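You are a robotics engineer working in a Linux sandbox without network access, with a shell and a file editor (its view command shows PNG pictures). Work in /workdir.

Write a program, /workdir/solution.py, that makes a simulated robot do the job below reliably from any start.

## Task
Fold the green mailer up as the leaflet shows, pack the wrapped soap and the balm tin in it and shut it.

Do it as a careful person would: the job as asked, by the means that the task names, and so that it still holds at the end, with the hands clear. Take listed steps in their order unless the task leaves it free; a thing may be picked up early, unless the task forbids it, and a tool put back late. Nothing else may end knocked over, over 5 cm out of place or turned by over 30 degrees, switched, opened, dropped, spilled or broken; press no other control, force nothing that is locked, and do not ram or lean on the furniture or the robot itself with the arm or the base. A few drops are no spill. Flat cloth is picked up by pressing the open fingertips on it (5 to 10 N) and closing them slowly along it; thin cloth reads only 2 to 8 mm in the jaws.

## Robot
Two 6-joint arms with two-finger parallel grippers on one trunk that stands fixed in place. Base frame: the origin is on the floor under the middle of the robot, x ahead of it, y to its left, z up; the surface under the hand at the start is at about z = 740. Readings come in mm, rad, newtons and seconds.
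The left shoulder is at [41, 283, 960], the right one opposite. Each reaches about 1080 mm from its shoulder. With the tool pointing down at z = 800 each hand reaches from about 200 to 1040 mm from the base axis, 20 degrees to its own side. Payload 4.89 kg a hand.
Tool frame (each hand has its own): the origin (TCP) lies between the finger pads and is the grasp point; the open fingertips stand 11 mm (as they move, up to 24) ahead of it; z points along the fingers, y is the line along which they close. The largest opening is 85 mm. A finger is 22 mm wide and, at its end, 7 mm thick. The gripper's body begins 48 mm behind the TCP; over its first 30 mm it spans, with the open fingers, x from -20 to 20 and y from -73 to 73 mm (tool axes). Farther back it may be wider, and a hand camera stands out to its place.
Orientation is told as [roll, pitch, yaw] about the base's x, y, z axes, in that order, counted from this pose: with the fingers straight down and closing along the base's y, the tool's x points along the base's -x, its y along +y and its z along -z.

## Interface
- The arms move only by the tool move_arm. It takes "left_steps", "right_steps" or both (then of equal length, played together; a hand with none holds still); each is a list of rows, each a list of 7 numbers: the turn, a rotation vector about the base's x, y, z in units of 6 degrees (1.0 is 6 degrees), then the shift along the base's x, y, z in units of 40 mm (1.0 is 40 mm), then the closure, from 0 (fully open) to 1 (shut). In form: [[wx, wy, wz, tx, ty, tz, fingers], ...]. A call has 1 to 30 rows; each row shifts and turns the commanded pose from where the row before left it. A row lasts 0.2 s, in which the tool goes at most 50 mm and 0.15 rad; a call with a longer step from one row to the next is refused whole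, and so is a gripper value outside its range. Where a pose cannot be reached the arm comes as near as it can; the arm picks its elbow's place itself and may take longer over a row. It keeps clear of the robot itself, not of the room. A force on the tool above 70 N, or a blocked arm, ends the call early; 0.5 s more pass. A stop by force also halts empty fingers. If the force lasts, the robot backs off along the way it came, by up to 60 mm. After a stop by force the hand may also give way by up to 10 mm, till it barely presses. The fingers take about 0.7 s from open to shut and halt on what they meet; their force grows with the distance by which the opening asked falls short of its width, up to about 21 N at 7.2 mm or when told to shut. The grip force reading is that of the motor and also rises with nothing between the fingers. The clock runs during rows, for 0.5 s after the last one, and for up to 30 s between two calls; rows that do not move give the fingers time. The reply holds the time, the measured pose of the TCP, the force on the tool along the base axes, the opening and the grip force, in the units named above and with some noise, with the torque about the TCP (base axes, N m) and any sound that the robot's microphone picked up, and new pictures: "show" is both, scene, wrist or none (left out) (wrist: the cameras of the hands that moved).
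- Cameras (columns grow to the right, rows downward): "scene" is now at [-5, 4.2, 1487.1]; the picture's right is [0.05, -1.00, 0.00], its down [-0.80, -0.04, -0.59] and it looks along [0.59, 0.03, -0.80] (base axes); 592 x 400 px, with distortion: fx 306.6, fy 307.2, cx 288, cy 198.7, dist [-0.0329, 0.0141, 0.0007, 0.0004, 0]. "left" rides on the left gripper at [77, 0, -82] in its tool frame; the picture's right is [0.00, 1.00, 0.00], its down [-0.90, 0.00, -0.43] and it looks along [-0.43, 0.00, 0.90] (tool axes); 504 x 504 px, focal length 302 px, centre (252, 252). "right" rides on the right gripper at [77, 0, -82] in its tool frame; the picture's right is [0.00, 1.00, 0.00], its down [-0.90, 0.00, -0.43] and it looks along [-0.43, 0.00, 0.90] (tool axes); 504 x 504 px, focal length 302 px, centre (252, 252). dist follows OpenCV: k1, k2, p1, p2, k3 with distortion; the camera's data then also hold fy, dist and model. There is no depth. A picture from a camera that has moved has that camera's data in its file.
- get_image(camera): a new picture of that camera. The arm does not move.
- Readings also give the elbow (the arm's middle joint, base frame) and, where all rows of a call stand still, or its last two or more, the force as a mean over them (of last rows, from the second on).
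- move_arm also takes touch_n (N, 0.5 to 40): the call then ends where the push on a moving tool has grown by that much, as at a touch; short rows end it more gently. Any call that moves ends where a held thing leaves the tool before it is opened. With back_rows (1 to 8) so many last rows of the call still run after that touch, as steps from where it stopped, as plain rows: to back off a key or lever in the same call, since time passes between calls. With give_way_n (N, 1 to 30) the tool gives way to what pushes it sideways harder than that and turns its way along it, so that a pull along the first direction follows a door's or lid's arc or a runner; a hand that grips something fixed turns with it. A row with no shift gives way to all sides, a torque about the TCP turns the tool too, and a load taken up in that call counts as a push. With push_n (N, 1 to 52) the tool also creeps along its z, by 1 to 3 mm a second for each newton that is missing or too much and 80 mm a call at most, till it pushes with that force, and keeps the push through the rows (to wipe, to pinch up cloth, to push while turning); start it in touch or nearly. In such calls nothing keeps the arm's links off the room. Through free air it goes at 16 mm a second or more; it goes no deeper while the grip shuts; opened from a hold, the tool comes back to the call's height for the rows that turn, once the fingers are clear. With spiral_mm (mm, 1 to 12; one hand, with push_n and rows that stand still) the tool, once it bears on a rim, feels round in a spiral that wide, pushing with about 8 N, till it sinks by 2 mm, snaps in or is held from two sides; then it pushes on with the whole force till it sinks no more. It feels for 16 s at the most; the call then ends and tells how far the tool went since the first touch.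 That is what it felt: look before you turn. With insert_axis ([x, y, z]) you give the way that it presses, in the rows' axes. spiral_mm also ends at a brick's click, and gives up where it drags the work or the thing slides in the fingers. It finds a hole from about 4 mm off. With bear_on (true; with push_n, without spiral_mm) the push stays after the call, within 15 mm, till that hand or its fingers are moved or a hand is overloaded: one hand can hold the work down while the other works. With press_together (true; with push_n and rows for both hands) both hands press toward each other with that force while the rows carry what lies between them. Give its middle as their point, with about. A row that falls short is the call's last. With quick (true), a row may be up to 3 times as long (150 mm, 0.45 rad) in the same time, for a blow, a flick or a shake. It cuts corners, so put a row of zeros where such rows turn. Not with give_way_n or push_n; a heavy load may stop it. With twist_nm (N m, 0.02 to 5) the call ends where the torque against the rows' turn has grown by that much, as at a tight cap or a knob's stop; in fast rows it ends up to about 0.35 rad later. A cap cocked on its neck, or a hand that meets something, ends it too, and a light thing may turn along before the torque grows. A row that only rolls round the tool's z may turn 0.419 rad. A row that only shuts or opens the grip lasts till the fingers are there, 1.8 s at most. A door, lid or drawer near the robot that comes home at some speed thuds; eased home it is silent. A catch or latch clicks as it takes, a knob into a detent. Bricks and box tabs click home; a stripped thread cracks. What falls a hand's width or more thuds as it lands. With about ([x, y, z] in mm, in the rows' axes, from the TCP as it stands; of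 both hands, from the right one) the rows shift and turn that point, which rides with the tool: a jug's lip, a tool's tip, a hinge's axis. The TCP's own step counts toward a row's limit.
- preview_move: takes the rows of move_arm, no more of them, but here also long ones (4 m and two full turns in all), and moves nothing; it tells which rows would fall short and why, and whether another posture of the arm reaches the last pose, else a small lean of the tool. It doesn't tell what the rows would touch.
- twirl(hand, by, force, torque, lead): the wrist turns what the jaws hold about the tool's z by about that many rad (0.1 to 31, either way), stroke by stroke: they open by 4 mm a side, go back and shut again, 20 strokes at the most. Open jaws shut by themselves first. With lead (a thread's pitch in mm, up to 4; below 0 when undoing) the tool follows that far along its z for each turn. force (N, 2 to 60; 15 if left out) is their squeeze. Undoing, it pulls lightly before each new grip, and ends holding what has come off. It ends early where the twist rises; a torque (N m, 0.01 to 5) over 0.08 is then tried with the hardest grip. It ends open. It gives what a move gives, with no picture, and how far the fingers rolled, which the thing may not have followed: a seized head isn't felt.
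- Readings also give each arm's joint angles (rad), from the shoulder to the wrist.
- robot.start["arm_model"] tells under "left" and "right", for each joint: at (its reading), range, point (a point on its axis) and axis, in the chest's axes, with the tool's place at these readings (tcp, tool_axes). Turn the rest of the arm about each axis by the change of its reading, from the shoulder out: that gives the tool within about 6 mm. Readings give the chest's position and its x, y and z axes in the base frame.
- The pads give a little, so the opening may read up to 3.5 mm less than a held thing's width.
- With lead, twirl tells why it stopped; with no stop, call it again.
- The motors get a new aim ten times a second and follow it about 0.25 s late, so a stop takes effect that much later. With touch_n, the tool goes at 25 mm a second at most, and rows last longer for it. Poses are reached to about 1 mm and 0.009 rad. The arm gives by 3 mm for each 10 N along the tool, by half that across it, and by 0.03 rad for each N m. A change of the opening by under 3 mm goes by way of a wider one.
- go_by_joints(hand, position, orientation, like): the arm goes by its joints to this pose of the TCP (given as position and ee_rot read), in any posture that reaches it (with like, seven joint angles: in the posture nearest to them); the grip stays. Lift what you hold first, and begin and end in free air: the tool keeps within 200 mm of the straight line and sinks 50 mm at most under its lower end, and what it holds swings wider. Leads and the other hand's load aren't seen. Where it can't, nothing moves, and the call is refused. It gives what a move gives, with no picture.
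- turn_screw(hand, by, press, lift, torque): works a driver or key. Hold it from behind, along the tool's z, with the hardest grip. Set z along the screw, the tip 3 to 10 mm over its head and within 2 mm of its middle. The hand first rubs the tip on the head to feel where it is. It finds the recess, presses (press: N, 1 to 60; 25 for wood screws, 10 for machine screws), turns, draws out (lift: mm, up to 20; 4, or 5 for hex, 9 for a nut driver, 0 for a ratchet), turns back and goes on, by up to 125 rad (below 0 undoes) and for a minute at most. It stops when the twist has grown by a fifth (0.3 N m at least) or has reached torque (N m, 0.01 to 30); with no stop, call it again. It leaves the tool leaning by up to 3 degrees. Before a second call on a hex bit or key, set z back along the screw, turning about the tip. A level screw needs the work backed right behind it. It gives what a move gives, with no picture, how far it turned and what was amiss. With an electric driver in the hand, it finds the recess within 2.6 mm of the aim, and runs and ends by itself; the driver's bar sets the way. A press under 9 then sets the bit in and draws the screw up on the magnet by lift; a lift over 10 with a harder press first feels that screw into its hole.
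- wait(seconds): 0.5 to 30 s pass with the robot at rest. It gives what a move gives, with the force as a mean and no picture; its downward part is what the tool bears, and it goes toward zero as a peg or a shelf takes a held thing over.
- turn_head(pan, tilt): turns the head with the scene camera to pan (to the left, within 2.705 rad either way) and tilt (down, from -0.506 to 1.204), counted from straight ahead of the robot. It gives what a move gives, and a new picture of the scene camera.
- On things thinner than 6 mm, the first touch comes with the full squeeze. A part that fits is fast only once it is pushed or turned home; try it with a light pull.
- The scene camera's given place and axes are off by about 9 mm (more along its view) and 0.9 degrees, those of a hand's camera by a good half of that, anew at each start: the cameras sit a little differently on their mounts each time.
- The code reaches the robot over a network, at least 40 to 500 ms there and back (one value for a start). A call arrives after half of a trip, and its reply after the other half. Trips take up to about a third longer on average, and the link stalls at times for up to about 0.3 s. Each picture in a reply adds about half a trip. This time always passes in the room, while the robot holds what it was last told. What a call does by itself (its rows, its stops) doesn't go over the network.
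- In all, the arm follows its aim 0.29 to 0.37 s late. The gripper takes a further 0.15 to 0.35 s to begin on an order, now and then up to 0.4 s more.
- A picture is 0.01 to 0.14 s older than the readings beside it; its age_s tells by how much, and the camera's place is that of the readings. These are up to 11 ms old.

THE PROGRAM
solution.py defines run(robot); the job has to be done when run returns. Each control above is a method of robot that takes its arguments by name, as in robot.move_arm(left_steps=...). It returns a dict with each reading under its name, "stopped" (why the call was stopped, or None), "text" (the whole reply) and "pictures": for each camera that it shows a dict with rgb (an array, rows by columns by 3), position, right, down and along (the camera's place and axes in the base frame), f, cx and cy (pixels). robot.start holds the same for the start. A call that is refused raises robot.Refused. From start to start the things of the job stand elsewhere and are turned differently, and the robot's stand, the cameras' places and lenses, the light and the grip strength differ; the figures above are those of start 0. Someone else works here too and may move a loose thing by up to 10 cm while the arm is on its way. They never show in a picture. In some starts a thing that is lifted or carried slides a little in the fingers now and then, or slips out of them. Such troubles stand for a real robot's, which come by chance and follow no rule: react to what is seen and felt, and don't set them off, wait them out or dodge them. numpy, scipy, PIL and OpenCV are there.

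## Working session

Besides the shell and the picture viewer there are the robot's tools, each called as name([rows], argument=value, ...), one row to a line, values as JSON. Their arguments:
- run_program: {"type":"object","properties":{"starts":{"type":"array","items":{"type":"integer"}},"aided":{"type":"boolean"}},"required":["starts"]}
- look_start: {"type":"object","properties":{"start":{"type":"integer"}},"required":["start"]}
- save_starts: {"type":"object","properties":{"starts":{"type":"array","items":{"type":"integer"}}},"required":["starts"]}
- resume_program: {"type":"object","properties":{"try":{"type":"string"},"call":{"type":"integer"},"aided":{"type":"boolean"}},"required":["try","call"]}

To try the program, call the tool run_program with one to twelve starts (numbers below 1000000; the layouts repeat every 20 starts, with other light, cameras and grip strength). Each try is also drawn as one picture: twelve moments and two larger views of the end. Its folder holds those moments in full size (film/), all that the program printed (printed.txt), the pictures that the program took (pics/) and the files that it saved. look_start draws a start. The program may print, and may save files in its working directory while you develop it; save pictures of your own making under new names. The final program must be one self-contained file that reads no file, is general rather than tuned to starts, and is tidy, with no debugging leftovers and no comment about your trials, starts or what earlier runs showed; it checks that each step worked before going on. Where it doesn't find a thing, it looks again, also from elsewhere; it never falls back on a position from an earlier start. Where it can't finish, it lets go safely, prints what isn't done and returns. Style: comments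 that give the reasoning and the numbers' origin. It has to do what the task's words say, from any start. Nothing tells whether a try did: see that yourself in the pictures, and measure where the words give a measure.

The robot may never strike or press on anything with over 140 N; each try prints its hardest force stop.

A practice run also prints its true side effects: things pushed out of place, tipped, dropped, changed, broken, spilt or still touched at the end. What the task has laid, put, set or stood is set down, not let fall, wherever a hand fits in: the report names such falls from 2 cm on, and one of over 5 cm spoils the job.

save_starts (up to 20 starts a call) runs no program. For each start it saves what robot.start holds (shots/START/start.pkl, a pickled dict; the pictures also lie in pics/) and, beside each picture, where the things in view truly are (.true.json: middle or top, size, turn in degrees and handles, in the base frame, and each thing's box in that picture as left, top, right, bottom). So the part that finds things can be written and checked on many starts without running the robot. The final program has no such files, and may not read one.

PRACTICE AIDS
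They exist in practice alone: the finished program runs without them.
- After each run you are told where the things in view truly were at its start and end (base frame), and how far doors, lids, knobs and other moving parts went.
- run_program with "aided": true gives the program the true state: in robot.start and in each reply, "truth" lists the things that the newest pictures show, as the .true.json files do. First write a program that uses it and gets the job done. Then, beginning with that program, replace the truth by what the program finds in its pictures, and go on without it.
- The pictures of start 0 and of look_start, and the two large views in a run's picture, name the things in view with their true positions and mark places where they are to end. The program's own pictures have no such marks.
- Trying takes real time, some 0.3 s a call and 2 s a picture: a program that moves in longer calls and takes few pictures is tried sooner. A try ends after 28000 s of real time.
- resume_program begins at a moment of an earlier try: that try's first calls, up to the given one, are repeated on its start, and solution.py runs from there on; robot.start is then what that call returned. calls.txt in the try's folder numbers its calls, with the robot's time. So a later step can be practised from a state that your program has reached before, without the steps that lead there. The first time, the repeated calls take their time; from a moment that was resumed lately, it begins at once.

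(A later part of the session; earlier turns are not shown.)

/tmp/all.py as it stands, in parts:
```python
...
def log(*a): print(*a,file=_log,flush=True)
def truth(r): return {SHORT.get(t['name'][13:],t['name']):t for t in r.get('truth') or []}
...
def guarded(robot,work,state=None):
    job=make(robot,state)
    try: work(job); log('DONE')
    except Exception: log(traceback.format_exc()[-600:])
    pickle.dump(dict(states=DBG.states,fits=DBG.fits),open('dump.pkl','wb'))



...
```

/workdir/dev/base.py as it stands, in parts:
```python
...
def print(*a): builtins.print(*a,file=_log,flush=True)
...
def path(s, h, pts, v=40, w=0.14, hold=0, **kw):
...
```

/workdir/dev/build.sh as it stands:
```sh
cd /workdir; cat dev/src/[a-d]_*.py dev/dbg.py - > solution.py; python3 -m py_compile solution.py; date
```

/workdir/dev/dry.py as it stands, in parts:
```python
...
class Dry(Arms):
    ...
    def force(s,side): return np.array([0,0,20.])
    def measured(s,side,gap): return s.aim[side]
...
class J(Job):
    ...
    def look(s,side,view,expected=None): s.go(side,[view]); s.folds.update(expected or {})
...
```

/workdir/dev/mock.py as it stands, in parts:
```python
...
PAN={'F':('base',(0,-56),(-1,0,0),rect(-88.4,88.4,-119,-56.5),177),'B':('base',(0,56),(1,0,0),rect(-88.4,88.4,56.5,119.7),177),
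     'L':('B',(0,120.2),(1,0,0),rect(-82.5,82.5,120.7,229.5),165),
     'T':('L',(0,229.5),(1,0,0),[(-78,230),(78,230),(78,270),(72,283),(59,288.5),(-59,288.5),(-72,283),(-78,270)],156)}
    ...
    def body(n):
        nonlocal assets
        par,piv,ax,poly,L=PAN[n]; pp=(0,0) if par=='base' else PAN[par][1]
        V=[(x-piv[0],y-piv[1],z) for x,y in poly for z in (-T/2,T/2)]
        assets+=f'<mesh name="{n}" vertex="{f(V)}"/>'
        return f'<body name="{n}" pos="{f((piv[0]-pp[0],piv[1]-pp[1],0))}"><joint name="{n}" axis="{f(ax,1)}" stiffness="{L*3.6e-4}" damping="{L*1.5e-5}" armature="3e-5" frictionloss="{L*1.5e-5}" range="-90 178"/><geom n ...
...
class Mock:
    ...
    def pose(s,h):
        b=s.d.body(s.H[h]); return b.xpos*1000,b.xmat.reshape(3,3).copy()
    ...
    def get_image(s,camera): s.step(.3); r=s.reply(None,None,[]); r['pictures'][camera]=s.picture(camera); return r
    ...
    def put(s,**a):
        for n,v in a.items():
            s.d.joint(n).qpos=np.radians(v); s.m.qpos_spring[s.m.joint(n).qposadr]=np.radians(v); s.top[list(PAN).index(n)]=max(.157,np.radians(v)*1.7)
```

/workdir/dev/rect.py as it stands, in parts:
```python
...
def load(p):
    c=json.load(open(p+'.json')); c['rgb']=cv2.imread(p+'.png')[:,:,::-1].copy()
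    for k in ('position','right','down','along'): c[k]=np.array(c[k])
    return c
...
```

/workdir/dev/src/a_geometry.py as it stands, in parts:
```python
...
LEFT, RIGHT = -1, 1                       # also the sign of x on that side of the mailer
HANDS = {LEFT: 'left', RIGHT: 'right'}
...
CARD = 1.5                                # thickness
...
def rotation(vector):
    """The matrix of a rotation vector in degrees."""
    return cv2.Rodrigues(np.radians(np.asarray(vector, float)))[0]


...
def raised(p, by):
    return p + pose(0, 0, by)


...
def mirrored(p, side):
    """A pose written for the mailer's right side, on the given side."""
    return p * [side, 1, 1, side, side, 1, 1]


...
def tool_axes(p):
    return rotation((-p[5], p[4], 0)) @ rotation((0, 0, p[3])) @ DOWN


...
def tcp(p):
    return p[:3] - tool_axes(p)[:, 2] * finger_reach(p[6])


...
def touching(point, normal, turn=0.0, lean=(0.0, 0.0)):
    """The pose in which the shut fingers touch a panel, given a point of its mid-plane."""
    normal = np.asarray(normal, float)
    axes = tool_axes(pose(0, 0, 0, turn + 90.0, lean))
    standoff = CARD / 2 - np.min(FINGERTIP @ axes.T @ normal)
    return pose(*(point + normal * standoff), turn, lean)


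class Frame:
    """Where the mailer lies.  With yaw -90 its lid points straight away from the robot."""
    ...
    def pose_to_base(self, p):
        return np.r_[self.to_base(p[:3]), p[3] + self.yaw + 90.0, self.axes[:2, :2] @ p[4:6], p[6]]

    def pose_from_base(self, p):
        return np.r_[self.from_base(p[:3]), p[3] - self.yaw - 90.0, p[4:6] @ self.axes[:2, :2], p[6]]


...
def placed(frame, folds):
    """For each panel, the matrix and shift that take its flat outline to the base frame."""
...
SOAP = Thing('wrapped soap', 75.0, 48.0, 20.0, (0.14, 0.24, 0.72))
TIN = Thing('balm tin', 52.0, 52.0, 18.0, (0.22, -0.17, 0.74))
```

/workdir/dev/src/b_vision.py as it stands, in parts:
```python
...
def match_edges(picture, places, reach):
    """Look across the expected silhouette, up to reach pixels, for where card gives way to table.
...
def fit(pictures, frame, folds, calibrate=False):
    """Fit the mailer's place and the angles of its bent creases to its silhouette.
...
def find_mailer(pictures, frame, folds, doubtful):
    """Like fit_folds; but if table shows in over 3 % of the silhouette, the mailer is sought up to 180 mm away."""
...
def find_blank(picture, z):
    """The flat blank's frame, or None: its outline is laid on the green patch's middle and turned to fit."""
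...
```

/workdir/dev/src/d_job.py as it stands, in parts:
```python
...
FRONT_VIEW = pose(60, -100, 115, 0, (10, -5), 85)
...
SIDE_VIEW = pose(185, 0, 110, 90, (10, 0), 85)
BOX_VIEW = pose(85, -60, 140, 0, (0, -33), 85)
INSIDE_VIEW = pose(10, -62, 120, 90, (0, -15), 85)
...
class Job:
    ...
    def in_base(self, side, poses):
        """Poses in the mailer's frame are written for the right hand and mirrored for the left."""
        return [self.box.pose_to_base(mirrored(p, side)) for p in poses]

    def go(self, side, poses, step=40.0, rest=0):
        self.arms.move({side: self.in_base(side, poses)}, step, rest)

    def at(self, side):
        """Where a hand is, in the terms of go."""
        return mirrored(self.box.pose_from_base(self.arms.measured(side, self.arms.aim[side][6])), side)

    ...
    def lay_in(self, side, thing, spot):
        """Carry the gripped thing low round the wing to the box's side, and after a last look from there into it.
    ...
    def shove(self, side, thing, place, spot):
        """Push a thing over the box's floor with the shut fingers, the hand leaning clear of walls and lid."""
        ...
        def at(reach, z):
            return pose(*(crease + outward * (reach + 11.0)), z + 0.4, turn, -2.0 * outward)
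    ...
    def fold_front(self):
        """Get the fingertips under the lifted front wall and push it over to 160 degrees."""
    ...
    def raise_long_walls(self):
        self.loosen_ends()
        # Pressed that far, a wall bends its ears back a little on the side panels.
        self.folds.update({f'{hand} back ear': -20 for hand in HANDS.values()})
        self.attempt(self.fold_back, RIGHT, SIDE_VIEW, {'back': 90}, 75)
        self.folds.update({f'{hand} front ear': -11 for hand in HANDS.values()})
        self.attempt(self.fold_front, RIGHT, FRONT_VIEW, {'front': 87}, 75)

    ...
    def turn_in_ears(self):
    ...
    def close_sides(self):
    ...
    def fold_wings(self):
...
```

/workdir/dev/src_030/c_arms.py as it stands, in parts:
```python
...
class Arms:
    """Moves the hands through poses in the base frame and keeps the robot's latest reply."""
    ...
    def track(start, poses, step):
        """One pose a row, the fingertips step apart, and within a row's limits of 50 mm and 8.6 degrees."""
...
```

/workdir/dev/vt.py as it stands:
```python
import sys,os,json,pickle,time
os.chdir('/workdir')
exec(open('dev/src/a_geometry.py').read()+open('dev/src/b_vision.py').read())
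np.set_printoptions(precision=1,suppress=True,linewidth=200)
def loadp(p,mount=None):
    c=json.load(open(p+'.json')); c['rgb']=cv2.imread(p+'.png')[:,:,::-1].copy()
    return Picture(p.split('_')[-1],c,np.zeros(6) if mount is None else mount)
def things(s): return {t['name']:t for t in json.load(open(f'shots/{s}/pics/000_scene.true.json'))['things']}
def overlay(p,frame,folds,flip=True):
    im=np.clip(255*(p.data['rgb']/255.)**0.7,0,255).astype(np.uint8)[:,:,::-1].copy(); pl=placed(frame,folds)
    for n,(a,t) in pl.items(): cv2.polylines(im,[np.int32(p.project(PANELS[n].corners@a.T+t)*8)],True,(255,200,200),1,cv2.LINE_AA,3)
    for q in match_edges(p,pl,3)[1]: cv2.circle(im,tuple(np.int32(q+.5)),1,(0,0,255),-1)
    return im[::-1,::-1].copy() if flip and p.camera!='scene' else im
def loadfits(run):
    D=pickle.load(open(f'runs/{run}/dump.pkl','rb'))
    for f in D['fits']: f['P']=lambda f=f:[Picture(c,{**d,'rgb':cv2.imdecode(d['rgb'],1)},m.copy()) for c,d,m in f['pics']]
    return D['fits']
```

```bash
cd /workdir && cat > dev/clear.py <<'EOF'
"""static clearance of the hand from flap/lid/walls along the planned poses"""
import sys; sys.path.insert(0,'/workdir/dev')
from dry import *
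import mock,mujoco
from scipy.spatial.transform import Rotation as Rot
M=mock.Mock((540,-130,-90)); FRM=Frame(540,-130,740,-90)
def dist(side,p,names=('T','L','B','F')):
    n=HANDS[side][0]; q=Rot.from_matrix(tool_axes(p)).as_quat(); M.d.joint(n).qpos=np.r_[tcp(p)/1000,q[3],q[:3]]
    a=np.arcsin(p[6]/114.3-0.1028)
    for i in '01':
        for b in ('','b'): M.d.joint(n+i+b).qpos=a
        M.d.joint(n+i+'c').qpos=0.0055+0.054*a
    mujoco.mj_kinematics(M.m,M.d)
    return {k:min((round(1000*mujoco.mj_geomDistance(M.m,M.d,g,M.m.geom(k).id,0.06,None),1),M.names[g][2:]) for g in M.hg[n]) for k in names}
EOF
cat > /tmp/c1.py <<'EOF'
exec(open('/workdir/dev/clear.py').read())
for B in (89,93):
  M.put(B=B,F=87,T=47,L=0)
  for y,ly in ((0,-4),(0,-8),(0,-12),(5,-12),(8,-14),(10,-16)):
    t=touching((40,y,CARD/2),(0,0,1),90,(18,ly))
    D=[dist(RIGHT,FRM.pose_to_base(t+pose(25,-12,78)*k+pose(0,0,12))) for k in np.linspace(0,1,8)]+[dist(RIGHT,FRM.pose_to_base(t))]
    print(B,y,ly,{k:min(d[k] for d in D) for k in D[0]})
import dry
M.put(B=90,F=87,T=47,L=0)
j=J((540,-130,-90)); dry.FR=j.box; j.raise_long_walls(); j.arms.out={}; j.fold_front(); j.look(RIGHT,FRONT_VIEW); j.turn_in_ears(); j.close_sides()
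for h,t,sp in((RIGHT,TIN,(44,22)),(LEFT,SOAP,(-20,1))):
    j.arms.aim[h]=j.in_base(h,[pose(380,0,7,0,(0,-20))])[0]; j.lay_in(h,t,sp); j.shove(h,t,np.array([20.,22,0]),sp)
j.fold_wings()
for k,v in j.arms.out.items():
    h=RIGHT if k[-1]=='R' else LEFT
    print(k,min((dist(h,FRM.pose_to_base(mirrored(np.array(r[5:]),h)),'T')['T'],np.round(r[5:]).tolist()) for r in v))
print(dist(RIGHT,FRM.pose_to_base(INSIDE_VIEW)))
EOF
python3 /tmp/c1.py 2>&1 | sed 's/\.0\b//g'; grep -ho "T=[0-9]*" runs/029_start3[0-4]/log.txt | tr '\n' ' ' | cut -c1-400
```

```text
89 0 -4 {'T': (5.2, 'link21'), 'L': (-4.2, 'link21'), 'B': (0, 'pad0'), 'F': (0, 'fol0')}
89 0 -8 {'T': (0, 'palm'), 'L': (0, 'fol21'), 'B': (0, 'fol1'), 'F': (0, 'pad0')}
89 0 -12 {'T': (8.7, 'link21'), 'L': (0, 'fol1'), 'B': (28.5, 'link21'), 'F': (-3.4, 'link20')}
89 5 -12 {'T': (0, 'box'), 'L': (0, 'box'), 'B': (0, 'fol1'), 'F': (-1.3, 'link20')}
89 8 -14 {'T': (0, 'palm'), 'L': (0, 'fol1'), 'B': (0, 'pad0'), 'F': (-2.4, 'link20')}
89 10 -16 {'T': (0, 'fol21'), 'L': (0, 'fol1'), 'B': (25.9, 'link1'), 'F': (-4.2, 'link20')}
93 0 -4 {'T': (-5.3, 'body'), 'L': (-11.9, 'link21'), 'B': (0, 'pad1'), 'F': (0, 'fol0')}
93 0 -8 {'T': (0, 'knuckle0'), 'L': (-5, 'link21'), 'B': (0, 'pad1'), 'F': (0, 'pad0')}
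93 0 -12 {'T': (4.3, 'link21'), 'L': (0, 'pad1'), 'B': (0, 'pad0'), 'F': (-3.4, 'link20')}
93 5 -12 {'T': (2.5, 'link21'), 'L': (-2.9, 'link21'), 'B': (21.2, 'link1'), 'F': (-1.3, 'link20')}
93 8 -14 {'T': (0, 'palm'), 'L': (-2.3, 'link21'), 'B': (21.1, 'link1'), 'F': (-2.4, 'link20')}
93 10 -16 {'T': (2.7, 'link21'), 'L': (-0.7, 'link21'), 'B': (0, 'pad0'), 'F': (-4.2, 'link20')}
Traceback (most recent call last):
  File "/tmp/c1.py", line 10, in <module>
    j=J((540,-130,-90)); dry.FR=j.box; j.raise_long_walls(); j.arms.out={}; j.fold_front(); j.look(RIGHT,FRONT_VIEW); j.turn_in_ears(); j.close_sides()
                                                                                            ~~~~~~^^^^^^^^^^^^^^^^^^
  File "/workdir/dev/dry.py", line 23, in look
    def look(s,side,view,expected=None): s.go(side,[view]); s.folds.update(expected or {})
                                         ~~~~^^^^^^^^^^^^^
  File "<string>", line 620, in go
  File "<string>", line 564, in move
  File "/workdir/dev/dry.py", line 16, in play
    s.clicks=2; n=[f.name for f in traceback.extract_stack() if hasattr(Job,f.name) and f.name not in('go','look','carry','attempt','press')][-1]
                  ~~~~~~~~~~~~~~~~~~~~~~~~~~~~~~~~~~~~~~~~~~~~~~~~~~~~~~~~~~~~~~~~~~~~~~~~~~~~~~~~~~~~~~~~~~~~~~~~~~~~~~~~~~~~~~~~~~~~~~~~~~~^^^^
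IndexError: list index out of range
T=65 T=30 T=29 T=85 T=89 T=19 T=32 T=38 T=46 T=34 T=36 T=50 T=56 T=55 T=56 T=56 T=56 T=56 T=63 T=104 T=86 T=79 T=76 T=65 T=30 T=30 T=86 T=90 T=19 T=32 T=37 T=46 T=44 T=50 T=55 T=56 T=106 T=88 T=80 T=77 T=65 T=30 T=30 T=85 T=89 T=20 T=33 T=37 T=46 T=44 T=51 T=55 T=55 T=55 T=55 T=55 T=57 T=108 T=86 T=82 T=78 T=78 T=66 T=30 T=30 T=85 T=88 T=19 T=34 T=37 T=46 T=45 T=52 T=56 T=56 T=56 T=58 T=57 T=107 T
```

```bash
cd /workdir && python3 - <<'EOF'
p='dev/clear.py'
s=open(p).read()
s=s[:s.index("    return {k:min(")]+'''    out={}
    for k in names:
        par,piv,ax,poly,L=mock.PAN[k]; b=M.d.body(k); P=b.xpos*1000+PTS[k]@b.xmat.reshape(3,3).T; best=(99,'')
        for g in M.hg[n]:
            Q=(P-M.d.geom_xpos[g]*1000)@M.d.geom_xmat[g].reshape(3,3); z=M.m.geom_size[g]*1000; t=M.m.geom_type[g]; r=np.hypot(Q[:,0],Q[:,1])
            if t==3: d=np.hypot(r,np.maximum(abs(Q[:,2])-z[1],0))-z[0]
            else:
                e=abs(Q)-z if t==6 else np.c_[r-z[0],abs(Q[:,2])-z[1]]; d=np.linalg.norm(np.maximum(e,0),axis=1)+np.minimum(e.max(1),0)
            best=min(best,(round(float(d.min())),M.names[g][2:]))
        out[k]=best
    return out
PTS={}
for k,(par,piv,ax,poly,L) in mock.PAN.items():
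    V=np.float32(poly); G=np.mgrid[V[:,0].min():V[:,0].max():40j,V[:,1].min():V[:,1].max():20j].reshape(2,-1).T
    G=np.array([g for g in G if cv2.pointPolygonTest(V,tuple(map(float,g)),True)>-0.1]); PTS[k]=np.c_[G-piv,0*G[:,0]]
'''
open(p,'w').write(s)
EOF
cat > /tmp/c1.py <<'EOF'
exec(open('/workdir/dev/clear.py').read())
for B in (89,93):
  M.put(B=B,F=87,T=47,L=0)
  t=touching((40,0,CARD/2),(0,0,1),90,(18,-4))
  for st in (FRONT_VIEW,SIDE_VIEW):
   for way in ([pose(25,-12,90)],[pose(25,-45,90),pose(15,-25,45)]):
    D=[dist(RIGHT,FRM.pose_to_base(p)) for p in Arms.track(st,[t+w for w in way]+[raised(t,12),t],6)]
    print(B,len(way),{k:min(d[k] for d in D) for k in D[0]})
import dry
M.put(B=90,F=87,T=47,L=0)
j=J((540,-130,-90)); dry.FR=j.box; j.raise_long_walls(); j.arms.out={}; j.fold_front(); j.arms.aim[RIGHT]=FRM.pose_to_base(FRONT_VIEW); j.turn_in_ears(); j.close_sides()
for h,t,sp in((RIGHT,TIN,(44,22)),(LEFT,SOAP,(-20,1))):
    j.arms.aim[h]=j.in_base(h,[pose(380,0,7,0,(0,-20))])[0]; j.lay_in(h,t,sp);  j.arms.aim[h]=j.in_base(h,[INSIDE_VIEW])[0]; j.shove(h,t,np.array([20.,22,0]),sp)
j.fold_wings()
for k,v in j.arms.out.items():
    h=RIGHT if k[-1]=='R' else LEFT
    r=min((dist(h,FRM.pose_to_base(mirrored(np.array(r[5:]),h)),'T')['T'],np.round(r[5:]).tolist()) for r in v)
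    if r[0][0]<25: print(k,r)
for v in (INSIDE_VIEW,INSIDE_VIEW+pose(-25,-10,25),FRONT_VIEW,SIDE_VIEW,BOX_VIEW): print(dist(RIGHT,FRM.pose_to_base(v),'TL'))
EOF
python3 /tmp/c1.py 2>&1 | sed 's/\.0\b//g'
sh dev/build.sh <<'EOF'
def work(job):
    r=job.robot.start; m=truth(r).get('green mailer')
    r2=job.robot.get_image(camera='scene'); m=truth(r2)['green mailer']
    job.box=Frame(*m['centre'][:2],740,m['yaw']); A=job.arms
    A.aim[LEFT][6]=0
    log('after press: L',job.at(LEFT),A.force(LEFT),'R',job.at(RIGHT),A.force(RIGHT),m['centre'],m['yaw'],m['tilt'])
    # a stop makes the aim the measured pose
    before=A.measured(LEFT,0)
    job.go(LEFT,[raised(job.at(LEFT),25)],10,rest=2)
    off=A.measured(LEFT,0)-A.aim[LEFT]; log('commanded was',mirrored(job.box.pose_from_base(before+off),LEFT)); A.aim[LEFT]=A.measured(LEFT,0)
    for x in (94,96,98,100,102):
        touch = pose(x, -18, 68.5, 90, (13, -32))
        job.go(LEFT,[raised(touch,12)])
        for d in (9,12):
            job.go(LEFT,[raised(touch,-d)],8); log('x',x,'d',d,job.at(LEFT),A.force(LEFT))
        job.go(LEFT,[raised(touch,12)],8)
def run(robot): guarded(robot,work)
EOF
```

```text
89 1 {'T': (6, 'link21'), 'L': (-3, 'link21'), 'B': (17, 'link21'), 'F': (7, 'link20')}
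89 2 {'T': (7, 'body'), 'L': (-3, 'link21'), 'B': (17, 'link21'), 'F': (7, 'link20')}
89 1 {'T': (6, 'link21'), 'L': (-3, 'link21'), 'B': (17, 'link21'), 'F': (7, 'link20')}
89 2 {'T': (7, 'body'), 'L': (-3, 'link21'), 'B': (17, 'link21'), 'F': (7, 'link20')}
93 1 {'T': (-4, 'body'), 'L': (-10, 'link21'), 'B': (14, 'link21'), 'F': (7, 'link20')}
93 2 {'T': (-4, 'body'), 'L': (-10, 'link21'), 'B': (14, 'link21'), 'F': (7, 'link20')}
93 1 {'T': (-4, 'body'), 'L': (-10, 'link21'), 'B': (14, 'link21'), 'F': (7, 'link20')}
93 2 {'T': (-4, 'body'), 'L': (-10, 'link21'), 'B': (14, 'link21'), 'F': (7, 'link20')}
hold_floorR ((5, 'body'), [40, -0, 17, 90, 18, -4, 0])
leave_floorR ((8, 'link21'), [65, -12, 84, 90, 18, -4, 0])
hold_floorL ((5, 'body'), [40, 0, 17, 90, 18, -4, 0])
right_long_wallsR ((5, 'fol0'), [40, 70, 151, 90, 0, 10, 0])
raise_outer_wallR ((17, 'palm'), [70, -0, 89, 0, 25, -7, 0])
roll_inR ((13, 'box'), [74, 3, 53, 0, 12, -19, 38])
leave_floorL ((8, 'link20'), [65, -12, 84, 90, 18, -4, 0])
raise_outer_wallL ((17, 'palm'), [70, 0, 89, -0, 25, -7, 0])
roll_inL ((13, 'box'), [74, 3, 53, -0, 12, -19, 38])
lay_inR ((9, 'box'), [20, -12, 84, 0, 0, -20, 43])
lay_inL ((9, 'box'), [20, -12, 84, -0, -0, -20, 39])
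set_downR ((12, 'box'), [20, 8, 33, 0, 0, -20, 43])
out_of_boxR ((1, 'box'), [20, 1, 72, 0, 0, -20, 60])
shoveR ((1, 'box'), [-25, 11, 49, 0, 0, -21, 0])
set_downL ((13, 'box'), [20, -8, 60, -0, -0, -20, 39])
out_of_boxL ((2, 'box'), [-33, 7, 72, -0, 3, -23, 0])
shoveL ((6, 'box'), [-72, 20, 70, -0, 35, -27, 0])
fold_wingR ((14, 'box'), [43, 51, 112, 0, 12, -52, 0])
fold_wingL ((14, 'box'), [43, 51, 112, -0, 12, -52, 0])
{'T': (17, 'link1'), 'L': (52, 'link1')}
{'T': (16, 'link1'), 'L': (71, 'link1')}
{'T': (62, 'box'), 'L': (99, '')}
{'T': (67, 'box'), 'L': (82, 'box')}
{'T': (84, 'box'), 'L': (99, '')}
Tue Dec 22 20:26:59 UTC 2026
```

resume_program(try="032_start1004", call=315, aided=true)

```text
start 1004: the program ran to its end; ended at 731 s after 22 calls; force stops 0; side effects: gift box right side is still touched; gift box right inner is still touched; picture: runs/033_start1004/film.png
truly, at the start (base frame, mm): green mailer middle [504.0, -154.0, 741.0], turned -23.0 degrees; wrapped soap middle [422.0, 154.0, 750.0], turned 59.0 degrees; green mailer inside top [506.0, -151.0, 742.0], turned -23.0 degrees; balm tin middle [337.0, -281.0, 749.0], turned -16.0 degrees; green mailer right front ear middle [574.0, -279.0, 741.0], turned to -0.0 degrees (shut 90.0, open 0.0); green mailer tuck flap middle [607.0, 83.0, 741.0], turned to -0.0 degrees (shut 90.0, open 0.0); green mailer lid middle [573.0, 6.0, 741.0], turned to -0.0 degrees (shut 90.0, open 0.0); green mailer left lid wing middle [476.0, 49.0, 741.0], turned to 0.0 degrees (shut 90.0, open 0.0); green mailer front wall middle [469.0, -235.0, 741.0], turned to 0.0 degrees (shut 90.0, open 0.0); green mailer right outer wall middle [617.0, -203.0, 741.0], turned to -0.0 degrees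 (shut 90.0, open 0.0); green mailer back wall middle [539.0, -74.0, 741.0], turned to -0.0 degrees (shut 90.0, open 0.0); green mailer right wall top middle [648.0, -217.0, 741.0], turned to 0.0 degrees (shut 90.0, open 0.0); green mailer right lid wing middle [672.0, -35.0, 741.0], turned to 0.0 degrees (shut 90.0, open 0.0); green mailer left back ear middle [434.0, -30.0, 741.0], turned to 0.0 degrees (shut 90.0, open 0.0); green mailer right inner wall middle [679.0, -230.0, 741.0], turned to 0.0 degrees (shut 90.0, open 0.0); green mailer right back ear middle [642.0, -120.0, 741.0], turned to 0.0 degrees (shut 90.0, open 0.0)
truly, at the end (base frame, mm): green mailer middle [521.0, -133.0, 741.0], turned -88.0 degrees; wrapped soap middle [523.0, -115.0, 752.0], turned 2.0 degrees; green mailer inside top [525.0, -133.0, 742.0], turned -88.0 degrees; balm tin middle [546.0, -178.0, 751.0], turned -16.0 degrees; green mailer right front ear middle [491.0, -223.0, 773.0], turned to 89.5 degrees (shut 90.0, open 0.0); green mailer right wall top middle [524.0, -222.0, 805.0], turned to 86.3 degrees (shut 90.0, open 0.0); green mailer right inner wall middle [524.0, -219.0, 774.0], turned to 94.2 degrees (shut 90.0, open 0.0); green mailer right outer wall middle [524.0, -224.0, 773.0], turned to 89.9 degrees (shut 90.0, open 0.0); green mailer left wall top middle [518.0, -45.0, 805.0], turned to 93.4 degrees (shut 90.0, open 0.0); green mailer left outer wall middle [518.0, -42.0, 773.0], turned to 89.6 degrees (shut 90.0, open 0.0); green mailer right back ear middle [556.0, -221.0, 772.0], turned to 89.5 degrees (shut 90.0, open 0.0); green mailer left lid wing middle [555.0, -53.0, 862.0], turned to 99.0 degrees (shut 90.0, open 0.0); green mailer left back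 ear middle [550.0, -44.0, 772.0], turned to 89.5 degrees (shut 90.0, open 0.0); green mailer front wall middle [463.0, -135.0, 773.0], turned to 86.6 degrees (shut 90.0, open 0.0); green mailer right lid wing middle [560.0, -211.0, 862.0], turned to 97.6 degrees (shut 90.0, open 0.0); green mailer back wall middle [578.0, -131.0, 773.0], turned to 88.5 degrees (shut 90.0, open 0.0)
truly, parts that move: green mailer right front ear turns from 90 (shut) to 0 (open) degrees: -0 at the start, -28.1 to 162.5 on the way, 89.5 at the end; green mailer tuck flap turns from 90 (shut) to 0 (open) degrees: -0 at the start, -0 to 88.1 on the way, 45.5 at the end; green mailer lid turns from 90 (shut) to 0 (open) degrees: -0 at the start, -7.3 to 5.3 on the way, -1.3 at the end; green mailer left lid wing turns from 90 (shut) to 0 (open) degrees: 0 at the start, 0 to 172 on the way, 99 at the end; green mailer front wall turns from 90 (shut) to 0 (open) degrees: 0 at the start, 0 to 153.6 on the way, 86.6 at the end; green mailer right outer wall turns from 90 (shut) to 0 (open) degrees: -0 at the start, -0.1 to 90.5 on the way, 89.9 at the end; green mailer back wall turns from 90 (shut) to 0 (open) degrees: -0 at the start, -0 to 156.5 on the way, 88.5 at the end; green mailer right wall top turns from 90 (shut) to 0 (open) degrees: 0 at the start, 0 to 88.6 on the way, 86.3 at the end
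```

```bash
cd /workdir; cat $(ls -d runs/* | tail -1)/log.txt | cut -c1-220
```

```text
after press: L [ 96.7 -17.2  65.6  89.9  13.3 -32.5   0. ] [ 0.1 -0.6  7.5] R [ 88.2 -24.9  40.7  -0.1  -0.1 -32.1   6.9] [-4.1  0.1 12.4] [522.0, -133.0, 741.0] -88.0 0
#2 t704 : Rf[0,-1,10] F=87 B=88 lfe=90 rfe=90 lbe=90 rbe=90 lo=90 ro=90 rt=86 ri=94 lw=99 rw=98
commanded was [ 97.1 -17.   62.1  90.   13.  -32.2   0. ]
#3 t705 : Rf[0,-3,14] 
#4 t707 : Lf[0,0,15] Rf[1,-5,16] 
x 94 d 9 [ 92.8 -18.1  65.9  89.9  13.4 -32.3   0. ] [-0.4  0.4 14.6]
#5 t708 : Lf[0,-1,19] Rf[1,-6,16] 
x 94 d 12 [ 93.  -18.   65.7  89.8  13.5 -32.5   0. ] [-0.6  0.3 19.3]
#6 t709 : Rf[-1,1,8] 
#7 t711 : Rf[-1,-2,9] 
#8 t712 : Lf[-2,-2,15] Rf[-1,3,5] 
x 96 d 9 [ 95.4 -18.5  65.1  89.9  13.4 -32.2   0. ] [-1.9  1.5 14.8]
#9 t713 : Lf[-4,-4,23] Rf[-1,3,2] 
x 96 d 12 [ 95.5 -18.5  65.1  89.8  13.5 -32.6   0. ] [-3.8  4.1 23.3]
#10 t715 : Rf[-1,3,4] 
#11 t716 : Rf[0,1,2] 
#12 t718 : Lf[1,-2,13] Rf[0,-4,12] 
x 98 d 9 [ 97.3 -18.3  64.9  89.9  13.5 -32.2   0. ] [-1.8 -1.  13.3]
#13 t719 : Lf[-1,0,18] Rf[1,-4,15] 
x 98 d 12 [ 97.6 -18.2  64.7  89.8  13.6 -32.5   0. ] [-0.1  1.1 18.2]
#14 t720 : Rf[-1,2,1] 
#15 t721 : Rf[0,-2,13] 
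#16 t723 : Lf[0,-1,12] Rf[0,2,5] 
x 100 d 9 [ 99.2 -18.4  64.2  89.9  13.3 -32.2   0. ] [-1.  -0.1 12.5]
#17 t724 : Lf[-1,-5,21] Rf[0,4,2] 
x 100 d 12 [ 98.9 -18.4  64.1  89.9  13.8 -32.2   0. ] [-4.8  1.  20.6]
#18 t726 : Rf[0,-5,14] 
#19 t727 :  
#20 t728 : Rf[0,0,2] 
x 102 d 9 [102.4 -17.8  58.   89.9  12.9 -31.7   0. ] [0.3 0.6 0.5]
#21 t730 : Rf[1,0,8] 
x 102 d 12 [102.3 -17.7  56.1  89.9  12.9 -31.7   0. ] [-0.2  1.2  1. ]
#22 t731 : Rf[0,-4,13] 
DONE
```

```bash
cd /workdir && cat > /tmp/c2.py <<'EOF'
exec(open('/workdir/dev/clear.py').read())
M.put(B=93,F=88,T=50,L=0,rfe=90,rbe=90)
for x,y,lx,ly in ((40,0,18,-4),(40,0,21,-8),(40,0,24,-8),(36,0,25,-8),(40,0,22,-10),(40,3,22,-11),(32,0,28,-8)):
    t=touching((x,y,CARD/2),(0,0,1),90,(lx,ly))
    for way in ([pose(25,-40,90),pose(12,-15,40)],):
      D=[dist(RIGHT,FRM.pose_to_base(p),('T','L','F','rfe','rbe','rw')) for st in (FRONT_VIEW,SIDE_VIEW) for p in Arms.track(st,[t+w for w in way]+[raised(t,12),t],8)]
      print((x,y,lx,ly),{k:min(d[k] for d in D) for k in D[0]})
EOF
python3 /tmp/c2.py
sh dev/build.sh <<'EOF'
def work(job):
    m=truth(job.robot.get_image(camera='scene'))['green mailer']
    job.box=Frame(*m['centre'][:2],740,m['yaw']); A=job.arms
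    log('R',job.at(RIGHT),m['centre'],m['yaw'])
    touch = touching((40, 0, CARD / 2), (0, 0, 1), 90, (18, -4))
    job.go(RIGHT,[job.at(RIGHT)])
    job.go(RIGHT,[touch+pose(25,-12,90)])
    for k in (0.8,0.6,0.4,0.2,0): job.go(RIGHT,[raised(touch,12)+k*pose(25,-12,78)])
def run(robot): guarded(robot,work)
EOF
```

```text
(40, 0, 18, -4) {'T': (-6, 'body'), 'L': (-10, 'link21'), 'F': (7, 'link20'), 'rfe': (11, 'knuckle0'), 'rbe': (13, 'knuckle1'), 'rw': (-2, 'link21')}
(40, 0, 21, -8) {'T': (10, 'body'), 'L': (-4, 'link21'), 'F': (1, 'link20'), 'rfe': (6, 'palm'), 'rbe': (11, 'knuckle1'), 'rw': (-1, 'link21')}
(40, 0, 24, -8) {'T': (14, 'box'), 'L': (-4, 'link21'), 'F': (0, 'link20'), 'rfe': (3, 'knuckle0'), 'rbe': (8, 'knuckle1'), 'rw': (-4, 'link21')}
(36, 0, 25, -8) {'T': (14, 'box'), 'L': (-4, 'link21'), 'F': (0, 'link20'), 'rfe': (4, 'palm'), 'rbe': (11, 'knuckle1'), 'rw': (-3, 'link21')}
(40, 0, 22, -10) {'T': (16, 'body'), 'L': (-1, 'link21'), 'F': (-2, 'link20'), 'rfe': (4, 'palm'), 'rbe': (10, 'knuckle1'), 'rw': (1, 'link21')}
(40, 3, 22, -11) {'T': (16, 'body'), 'L': (-2, 'link21'), 'F': (-2, 'link20'), 'rfe': (3, 'palm'), 'rbe': (10, 'knuckle1'), 'rw': (-1, 'link21')}
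(32, 0, 28, -8) {'T': (15, 'box'), 'L': (-4, 'link21'), 'F': (-1, 'link20'), 'rfe': (4, 'palm'), 'rbe': (11, 'knuckle1'), 'rw': (-3, 'link21')}
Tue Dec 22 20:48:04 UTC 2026
```

resume_program(try="032_start1000", call=143, aided=true)

```text
start 1000: the program ran to its end; ended at 333 s after 8 calls; force stops 0; side effects: gift box flap is still touched; gift box left side is still touched; picture: runs/034_start1000/film.png
truly, at the start (base frame, mm): green mailer middle [616.0, -50.0, 741.0], turned 74.0 degrees; wrapped soap middle [428.0, 369.0, 750.0], turned 40.0 degrees; green mailer inside top [612.0, -49.0, 742.0], turned 74.0 degrees; balm tin middle [525.0, -326.0, 749.0], turned 74.0 degrees; green mailer right back ear middle [565.0, 83.0, 741.0], turned to 0.0 degrees (shut 90.0, open 0.0); green mailer right lid wing middle [477.0, 101.0, 741.0], turned to 0.0 degrees (shut 90.0, open 0.0); green mailer right inner wall middle [669.0, 134.0, 741.0], turned to 0.0 degrees (shut 90.0, open 0.0); green mailer right wall top middle [660.0, 101.0, 741.0], turned to 0.0 degrees (shut 90.0, open 0.0); green mailer right outer wall middle [650.0, 69.0, 741.0], turned to -0.0 degrees (shut 90.0, open 0.0); green mailer lid middle [448.0, -1.0, 741.0], turned to -0.0 degrees (shut 90.0, open 0.0); green mailer back wall middle [532.0, -25.0, 741.0], turned to -0.0 degrees (shut 90.0, open 0.0); green mailer tuck flap middle [368.0, 22.0, 741.0], turned to -0.0 degrees (shut 90.0, open 0.0); green mailer right front ear middle [731.0, 35.0, 741.0], turned to -0.0 degrees (shut 90.0, open 0.0); green mailer left wall top middle [573.0, -201.0, 741.0], turned to 0.0 degrees (shut 90.0, open 0.0); green mailer left front ear middle [668.0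, -182.0, 741.0], turned to -0.0 degrees (shut 90.0, open 0.0); green mailer left inner wall middle [564.0, -233.0, 741.0], turned to 0.0 degrees (shut 90.0, open 0.0)
truly, at the end (base frame, mm): green mailer middle [536.0, -127.0, 746.0], turned -92.0 degrees; wrapped soap middle [428.0, 369.0, 750.0], turned 40.0 degrees; green mailer inside top [540.0, -128.0, 747.0], turned -92.0 degrees; balm tin middle [519.0, -523.0, 749.0], turned 74.0 degrees; green mailer left outer wall middle [540.0, -5.0, 741.0], turned to 3.3 degrees (shut 90.0, open 0.0); green mailer left inner wall middle [542.0, 63.0, 742.0], turned to 0.0 degrees (shut 90.0, open 0.0); green mailer left front ear middle [477.0, -11.0, 770.0], turned to -10.0 degrees (shut 90.0, open 0.0); green mailer front wall middle [478.0, -124.0, 778.0], turned to 85.8 degrees (shut 90.0, open 0.0); green mailer right outer wall middle [533.0, -250.0, 754.0], turned to -0.1 degrees (shut 90.0, open 0.0); green mailer left back ear middle [614.0, -15.0, 764.0], turned to 0.3 degrees (shut 90.0, open 0.0); green mailer right front ear middle [471.0, -236.0, 783.0], turned to -9.9 degrees (shut 90.0, open 0.0); green mailer back wall middle [612.0, -128.0, 772.0], turned to 52.4 degrees (shut 90.0, open 0.0); green mailer right back ear middle [612.0, -241.0, 774.0], turned to -12.9 degrees (shut 90.0, open 0.0); green mailer left lid wing middle [608.0, -17.0, 840.0], turned to 0.6 degrees (shut 90.0, open 0.0); green mailer right wall top middle [532.0, -284.0, 755.0], turned to 0.1 degrees (shut 90.0, open 0.0); green mailer lid middle [605.0, -124.0, 845.0], turned to 66.1 degrees (shut 90.0, open 0.0)
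truly, parts that move: green mailer right back ear turns from 90 (shut) to 0 (open) degrees: 0 at the start, -33.8 to 0.4 on the way, -12.9 at the end; green mailer right lid wing turns from 90 (shut) to 0 (open) degrees: 0 at the start, 0 to 0.6 on the way, 0.5 at the end; green mailer right inner wall turns from 90 (shut) to 0 (open) degrees: 0 at the start, 0 to 0 on the way, 0 at the end; green mailer right wall top turns from 90 (shut) to 0 (open) degrees: 0 at the start, 0 to 0.2 on the way, 0.1 at the end; green mailer right outer wall turns from 90 (shut) to 0 (open) degrees: -0 at the start, -0.5 to 0.1 on the way, -0.1 at the end; green mailer lid turns from 90 (shut) to 0 (open) degrees: -0 at the start, -0.1 to 66.1 on the way, 66.1 at the end; green mailer back wall turns from 90 (shut) to 0 (open) degrees: -0 at the start, -0.1 to 155 on the way, 52.4 at the end; green mailer tuck flap turns from 90 (shut) to 0 (open) degrees: -0 at the start, -0 to 88.7 on the way, 73 at the end
```

```bash
cd /workdir; cat $(ls -d runs/* | tail -1)/log.txt | cut -c1-220
```

```text
R [  58.  -103.9  116.2   -1.8   10.    -5.1   85. ] [535.0, -128.0, 741.0] -92.0
#2 t323 : Lf[1,0,24] F=86 B=92 L=20 T=44 lfe=-10 rfe=-10 lbe=-13 lt=2
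#3 t326 : Lf[0,-1,25] rbe=-13
#4 t328 : Lf[0,0,24] L=23 T=57
#5 t329 : Lf[0,0,25] Rf[0,-1,2] L=27 T=73
#6 t330 : Lf[0,-1,25] Rf[2,-1,2] B=74 L=29
#7 t331 : Lf[-1,-1,24] Rf[5,-1,3] box[0,0,4,0,2] L=31
#8 t332 : Lf[-1,0,24] Rf[5,-2,2] box[-1,1,5,0,3] B=52 lbe=0 lo=3
DONE
```

```bash
cd /workdir && sed -n 118,127p runs/032_start1000/calls.txt | tr '\n' '|'; cat > /tmp/fr.py <<'EOF'
exec(open('/workdir/dev/vt.py').read())
def frame(pic,view):
    c=json.load(open(pic+'.json')); A=np.array([c['right'],c['down'],c['along']])
    R=A.T@np.array([[0,1,0],[-.9025,0,-.4307],[-.4307,0,.9025]]); p=np.array(c['position'])-R@[77,0,-82]
    Z=R@(rotation((0,0,-90))@tool_axes(view+pose(0,0,0,90))).T; yaw=np.degrees(np.arctan2(Z[1,0],Z[0,0]))-90
    o=p-tcp(Frame(0,0,0,yaw).pose_to_base(view)); return np.r_[o,yaw]
d='runs/032_start1000/pics/'
print(frame(d+'141_right',pose(130,245,110,90,(0,0),85)))
print(frame(d+'158_right',pose(185,0,110,90,(10,0),85)))
print(frame(d+'165_right',pose(60,-100,115,0,(10,-5),85)))
EOF
python3 /tmp/fr.py; for s in 20 21 27 30 31 33 34 35 36 37 66; do grep -E "pull_up_back|crease_back" runs/029_start$s/log.txt | sed -E 's/^#[0-9]+ t[0-9]+ [a-z_]+: Lf\[[^]]*\]//; s/ [lr]be=[-0-9]+//g' | tr '\n' '|' | tr -s ' '; echo; done
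```

```text
118 255.4 s move_arm|119 257.0 s move_arm|120 258.6 s move_arm|121 258.8 s get_image|122 259.3 s get_image|123 260.9 s move_arm|124 264.0 s move_arm|125 268.0 s move_arm|126 270.7 s move_arm|127 276.6 s move_arm|[ 533.4 -130.5  741.5  -93.3]
[ 527.  -129.4  741.5  -93.3]
[ 532.6 -129.7  740.7  -93.7]
 | Rf[1,2,2] T=87| Rf[2,1,1] T=90| Rf[-1,-1,3] B=108 L=6 T=19| Rf[1,2,5] B=61 L=4 T=32| B=55 L=1 T=38| B=47| | B=135 T=46| Rf[-3,4,14] B=157| B=89|
 | Rf[0,2,1] T=87| Rf[2,1,0] T=90| Rf[-4,1,-1] B=110 L=5 T=18 lo=-2 lt=3| B=63 L=2 T=32 lo=-0| B=55 T=37| B=49| | B=135 T=46| Rf[-3,0,15] B=157| B=89|
 box[3,-2,0,0,0] | Rf[0,2,1] box[3,-2,0,0,0] T=84| Rf[1,-2,0] box[3,-1,0,0,0] T=88| Rf[1,0,2] box[3,-1,1,0,1] B=108 L=6 T=20| Rf[2,1,4] box[3,-1,0,0,0] B=62 L=3 T=32| box[3,-1,0,0,0] B=55 L=1 T=37| box[3,-1,0,0,0] B=47| box[3,-1,0,0,0] | box[3,-1,0,0,0] B=134 T=46| Rf[3,1,15] box[3,-1,0,0,0] B=156| box[3,-1,0,0,0] B=88|
 lt=2| Rf[1,2,0] T=85| Rf[2,-1,0] T=89| Rf[-1,2,-3] B=109 L=5 T=19| Rf[1,2,1] B=63 L=2 T=32| B=55 T=38| B=48 L=1| | Rf[0,0,2] B=135 T=46| Rf[2,3,14] B=157| B=89|
 | T=86| Rf[2,0,1] T=90| B=109 L=6 T=19| Rf[-4,1,2] B=63 L=2 T=32| B=55 T=37| B=48 L=1| Rf[2,0,0] | B=136 T=46| Rf[0,1,15] B=157| B=91|
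 | T=85| T=89| Rf[-1,1,-1] B=108 L=5 T=20| Rf[2,2,3] B=62 L=3 T=33| B=55 L=1 T=37| B=48| | B=136 T=46| Rf[3,1,16] B=157| B=89|
 lt=2| Rf[1,2,1] T=85| Rf[0,-2,1] T=88| B=108 L=6 T=19| Rf[2,1,4] B=61 L=3 T=34| B=54 L=1 T=37| B=47| | B=135 T=46| Rf[3,3,15] B=157| B=89|
 Rf[-1,1,0] | Rf[0,1,1] T=84| Rf[0,-2,0] T=88| B=108 L=6 T=20| Rf[-2,0,1] B=62 L=2 T=32| B=54 T=36| B=47 L=1| | Rf[0,1,2] B=133 T=45| Rf[0,3,12] B=155| B=87|
 lt=2| Rf[0,2,1] T=86| Rf[2,0,2] T=90| Rf[-3,1,0] B=108 L=6 T=20 lo=-2| Rf[1,2,4] B=61 L=3 T=34 lo=-0| B=54 L=1 T=38| B=48| | Rf[1,2,-1] B=136 T=47| Rf[-4,2,15] B=157| B=90|
 | Rf[1,2,-0] T=86| Rf[2,0,0] T=89| Rf[-1,1,-3] box[0,0,2,0,0] B=109 L=5 T=18 lo=-2 lt=4| Rf[-3,1,0] B=63 L=2 T=32| B=55 T=36 lo=-0| B=48 L=1| | B=136 T=46| Rf[2,2,15] B=157| B=89|
 box[2,-1,0,0,0] | Rf[0,2,2] box[2,-1,0,0,0] T=85| Rf[0,-2,0] box[2,-1,0,0,0] T=88| box[2,-1,1,0,0] B=109 L=6 T=19| Rf[2,1,2] box[2,-1,0,0,0] B=62 L=2 T=32| box[2,-1,0,0,0] B=55 T=37| box[2,-1,0,0,0] B=48 L=1| box[2,-1,0,0,0] | Rf[0,0,2] box[2,-1,0,0,0] B=135 T=46| Rf[1,3,15] box[2,-1,0,0,0] B=157| box[2,-1,0,0,0] B=89|
```

```bash
cd /workdir && cat > /tmp/rp.py <<'EOF'
exec(open('/tmp/fr.py').read().split("d='runs")[0])
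import glob
d='runs/032_start1000/pics/'
mounts={c:np.zeros(6) for c in ('scene','left','right')}
L=lambda n:loadp(d+n,mounts[n.split('_')[1]])
for z in (741.,):
  P=[L(n) for n in '003_scene 005_left 008_left 010_left 014_right 017_right 019_right'.split()]
  b=find_blank(P[0],740.); b=Frame(*b.origin[:2],z,b.yaw); b,_,n=fit(P,b,{},True); print(b.origin,b.yaw,n,mounts)
  b=find_blank(L('093_scene'),z); folds={}; print(b.origin,b.yaw)
  for n,e in (('095_left',{}),('101_left',{}),('109_left',{'front':24}),('113_right',{}),('119_right',{}),('127_right',{'flap':24}),('135_right',{}),('141_right',{})):
    P=[L(n),L('%03d_scene'%(int(n[:3])+1))]; b0=b; f0={**folds,**e}
    b,f,s=find_mailer(P,b,f0,e); folds.update(f); print(n,b.origin,round(b.yaw,1),{k:round(v) for k,v in f.items()},s,[len(match_edges(p,placed(b,f),1)[0]) for p in P])
EOF
cat /tmp/rp.py - > /tmp/rp2.py <<'EOF'
cv2.imwrite('/tmp/m.png',np.hstack([overlay(L(n),b,f) for n in ('127_right','135_right','141_right')]))
EOF
python3 /tmp/rp2.py
```

```text
[616.  -50.4 741. ] 73.68860961275846 1011 {'scene': array([-1.9, -2. , -1.7,  0.2,  0.1, -0.3]), 'left': array([ 0.6,  6.1, -1.2,  0.5,  0.4,  0.4]), 'right': array([ 2.9,  4.3,  6.8, -0.4,  0.2, -0.1])}
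[ 529.6 -128.8  741. ] -93.21953839961282
095_left [ 529.3 -129.1  741. ] -93.2 {} 326 [159, 170]
101_left [ 529.5 -129.1  741. ] -93.3 {} 205 [109, 96]
109_left [ 530.8 -129.3  741. ] -93.2 {'front': 22} 206 [114, 98]
113_right [ 531.4 -129.4  741. ] -93.2 {'front': 21} 260 [121, 140]
119_right [ 531.2 -129.4  741. ] -93.2 {'front': 21} 254 [100, 154]
127_right [ 531.4 -129.4  741. ] -93.2 {'front': 21, 'flap': 13} 250 [94, 157]
135_right [ 531.3 -129.5  741. ] -93.2 {'front': 21, 'flap': 26} 251 [94, 158]
141_right [ 531.1 -127.8  741. ] -93.2 {'front': 21, 'flap': 26} 283 [92, 191]
```

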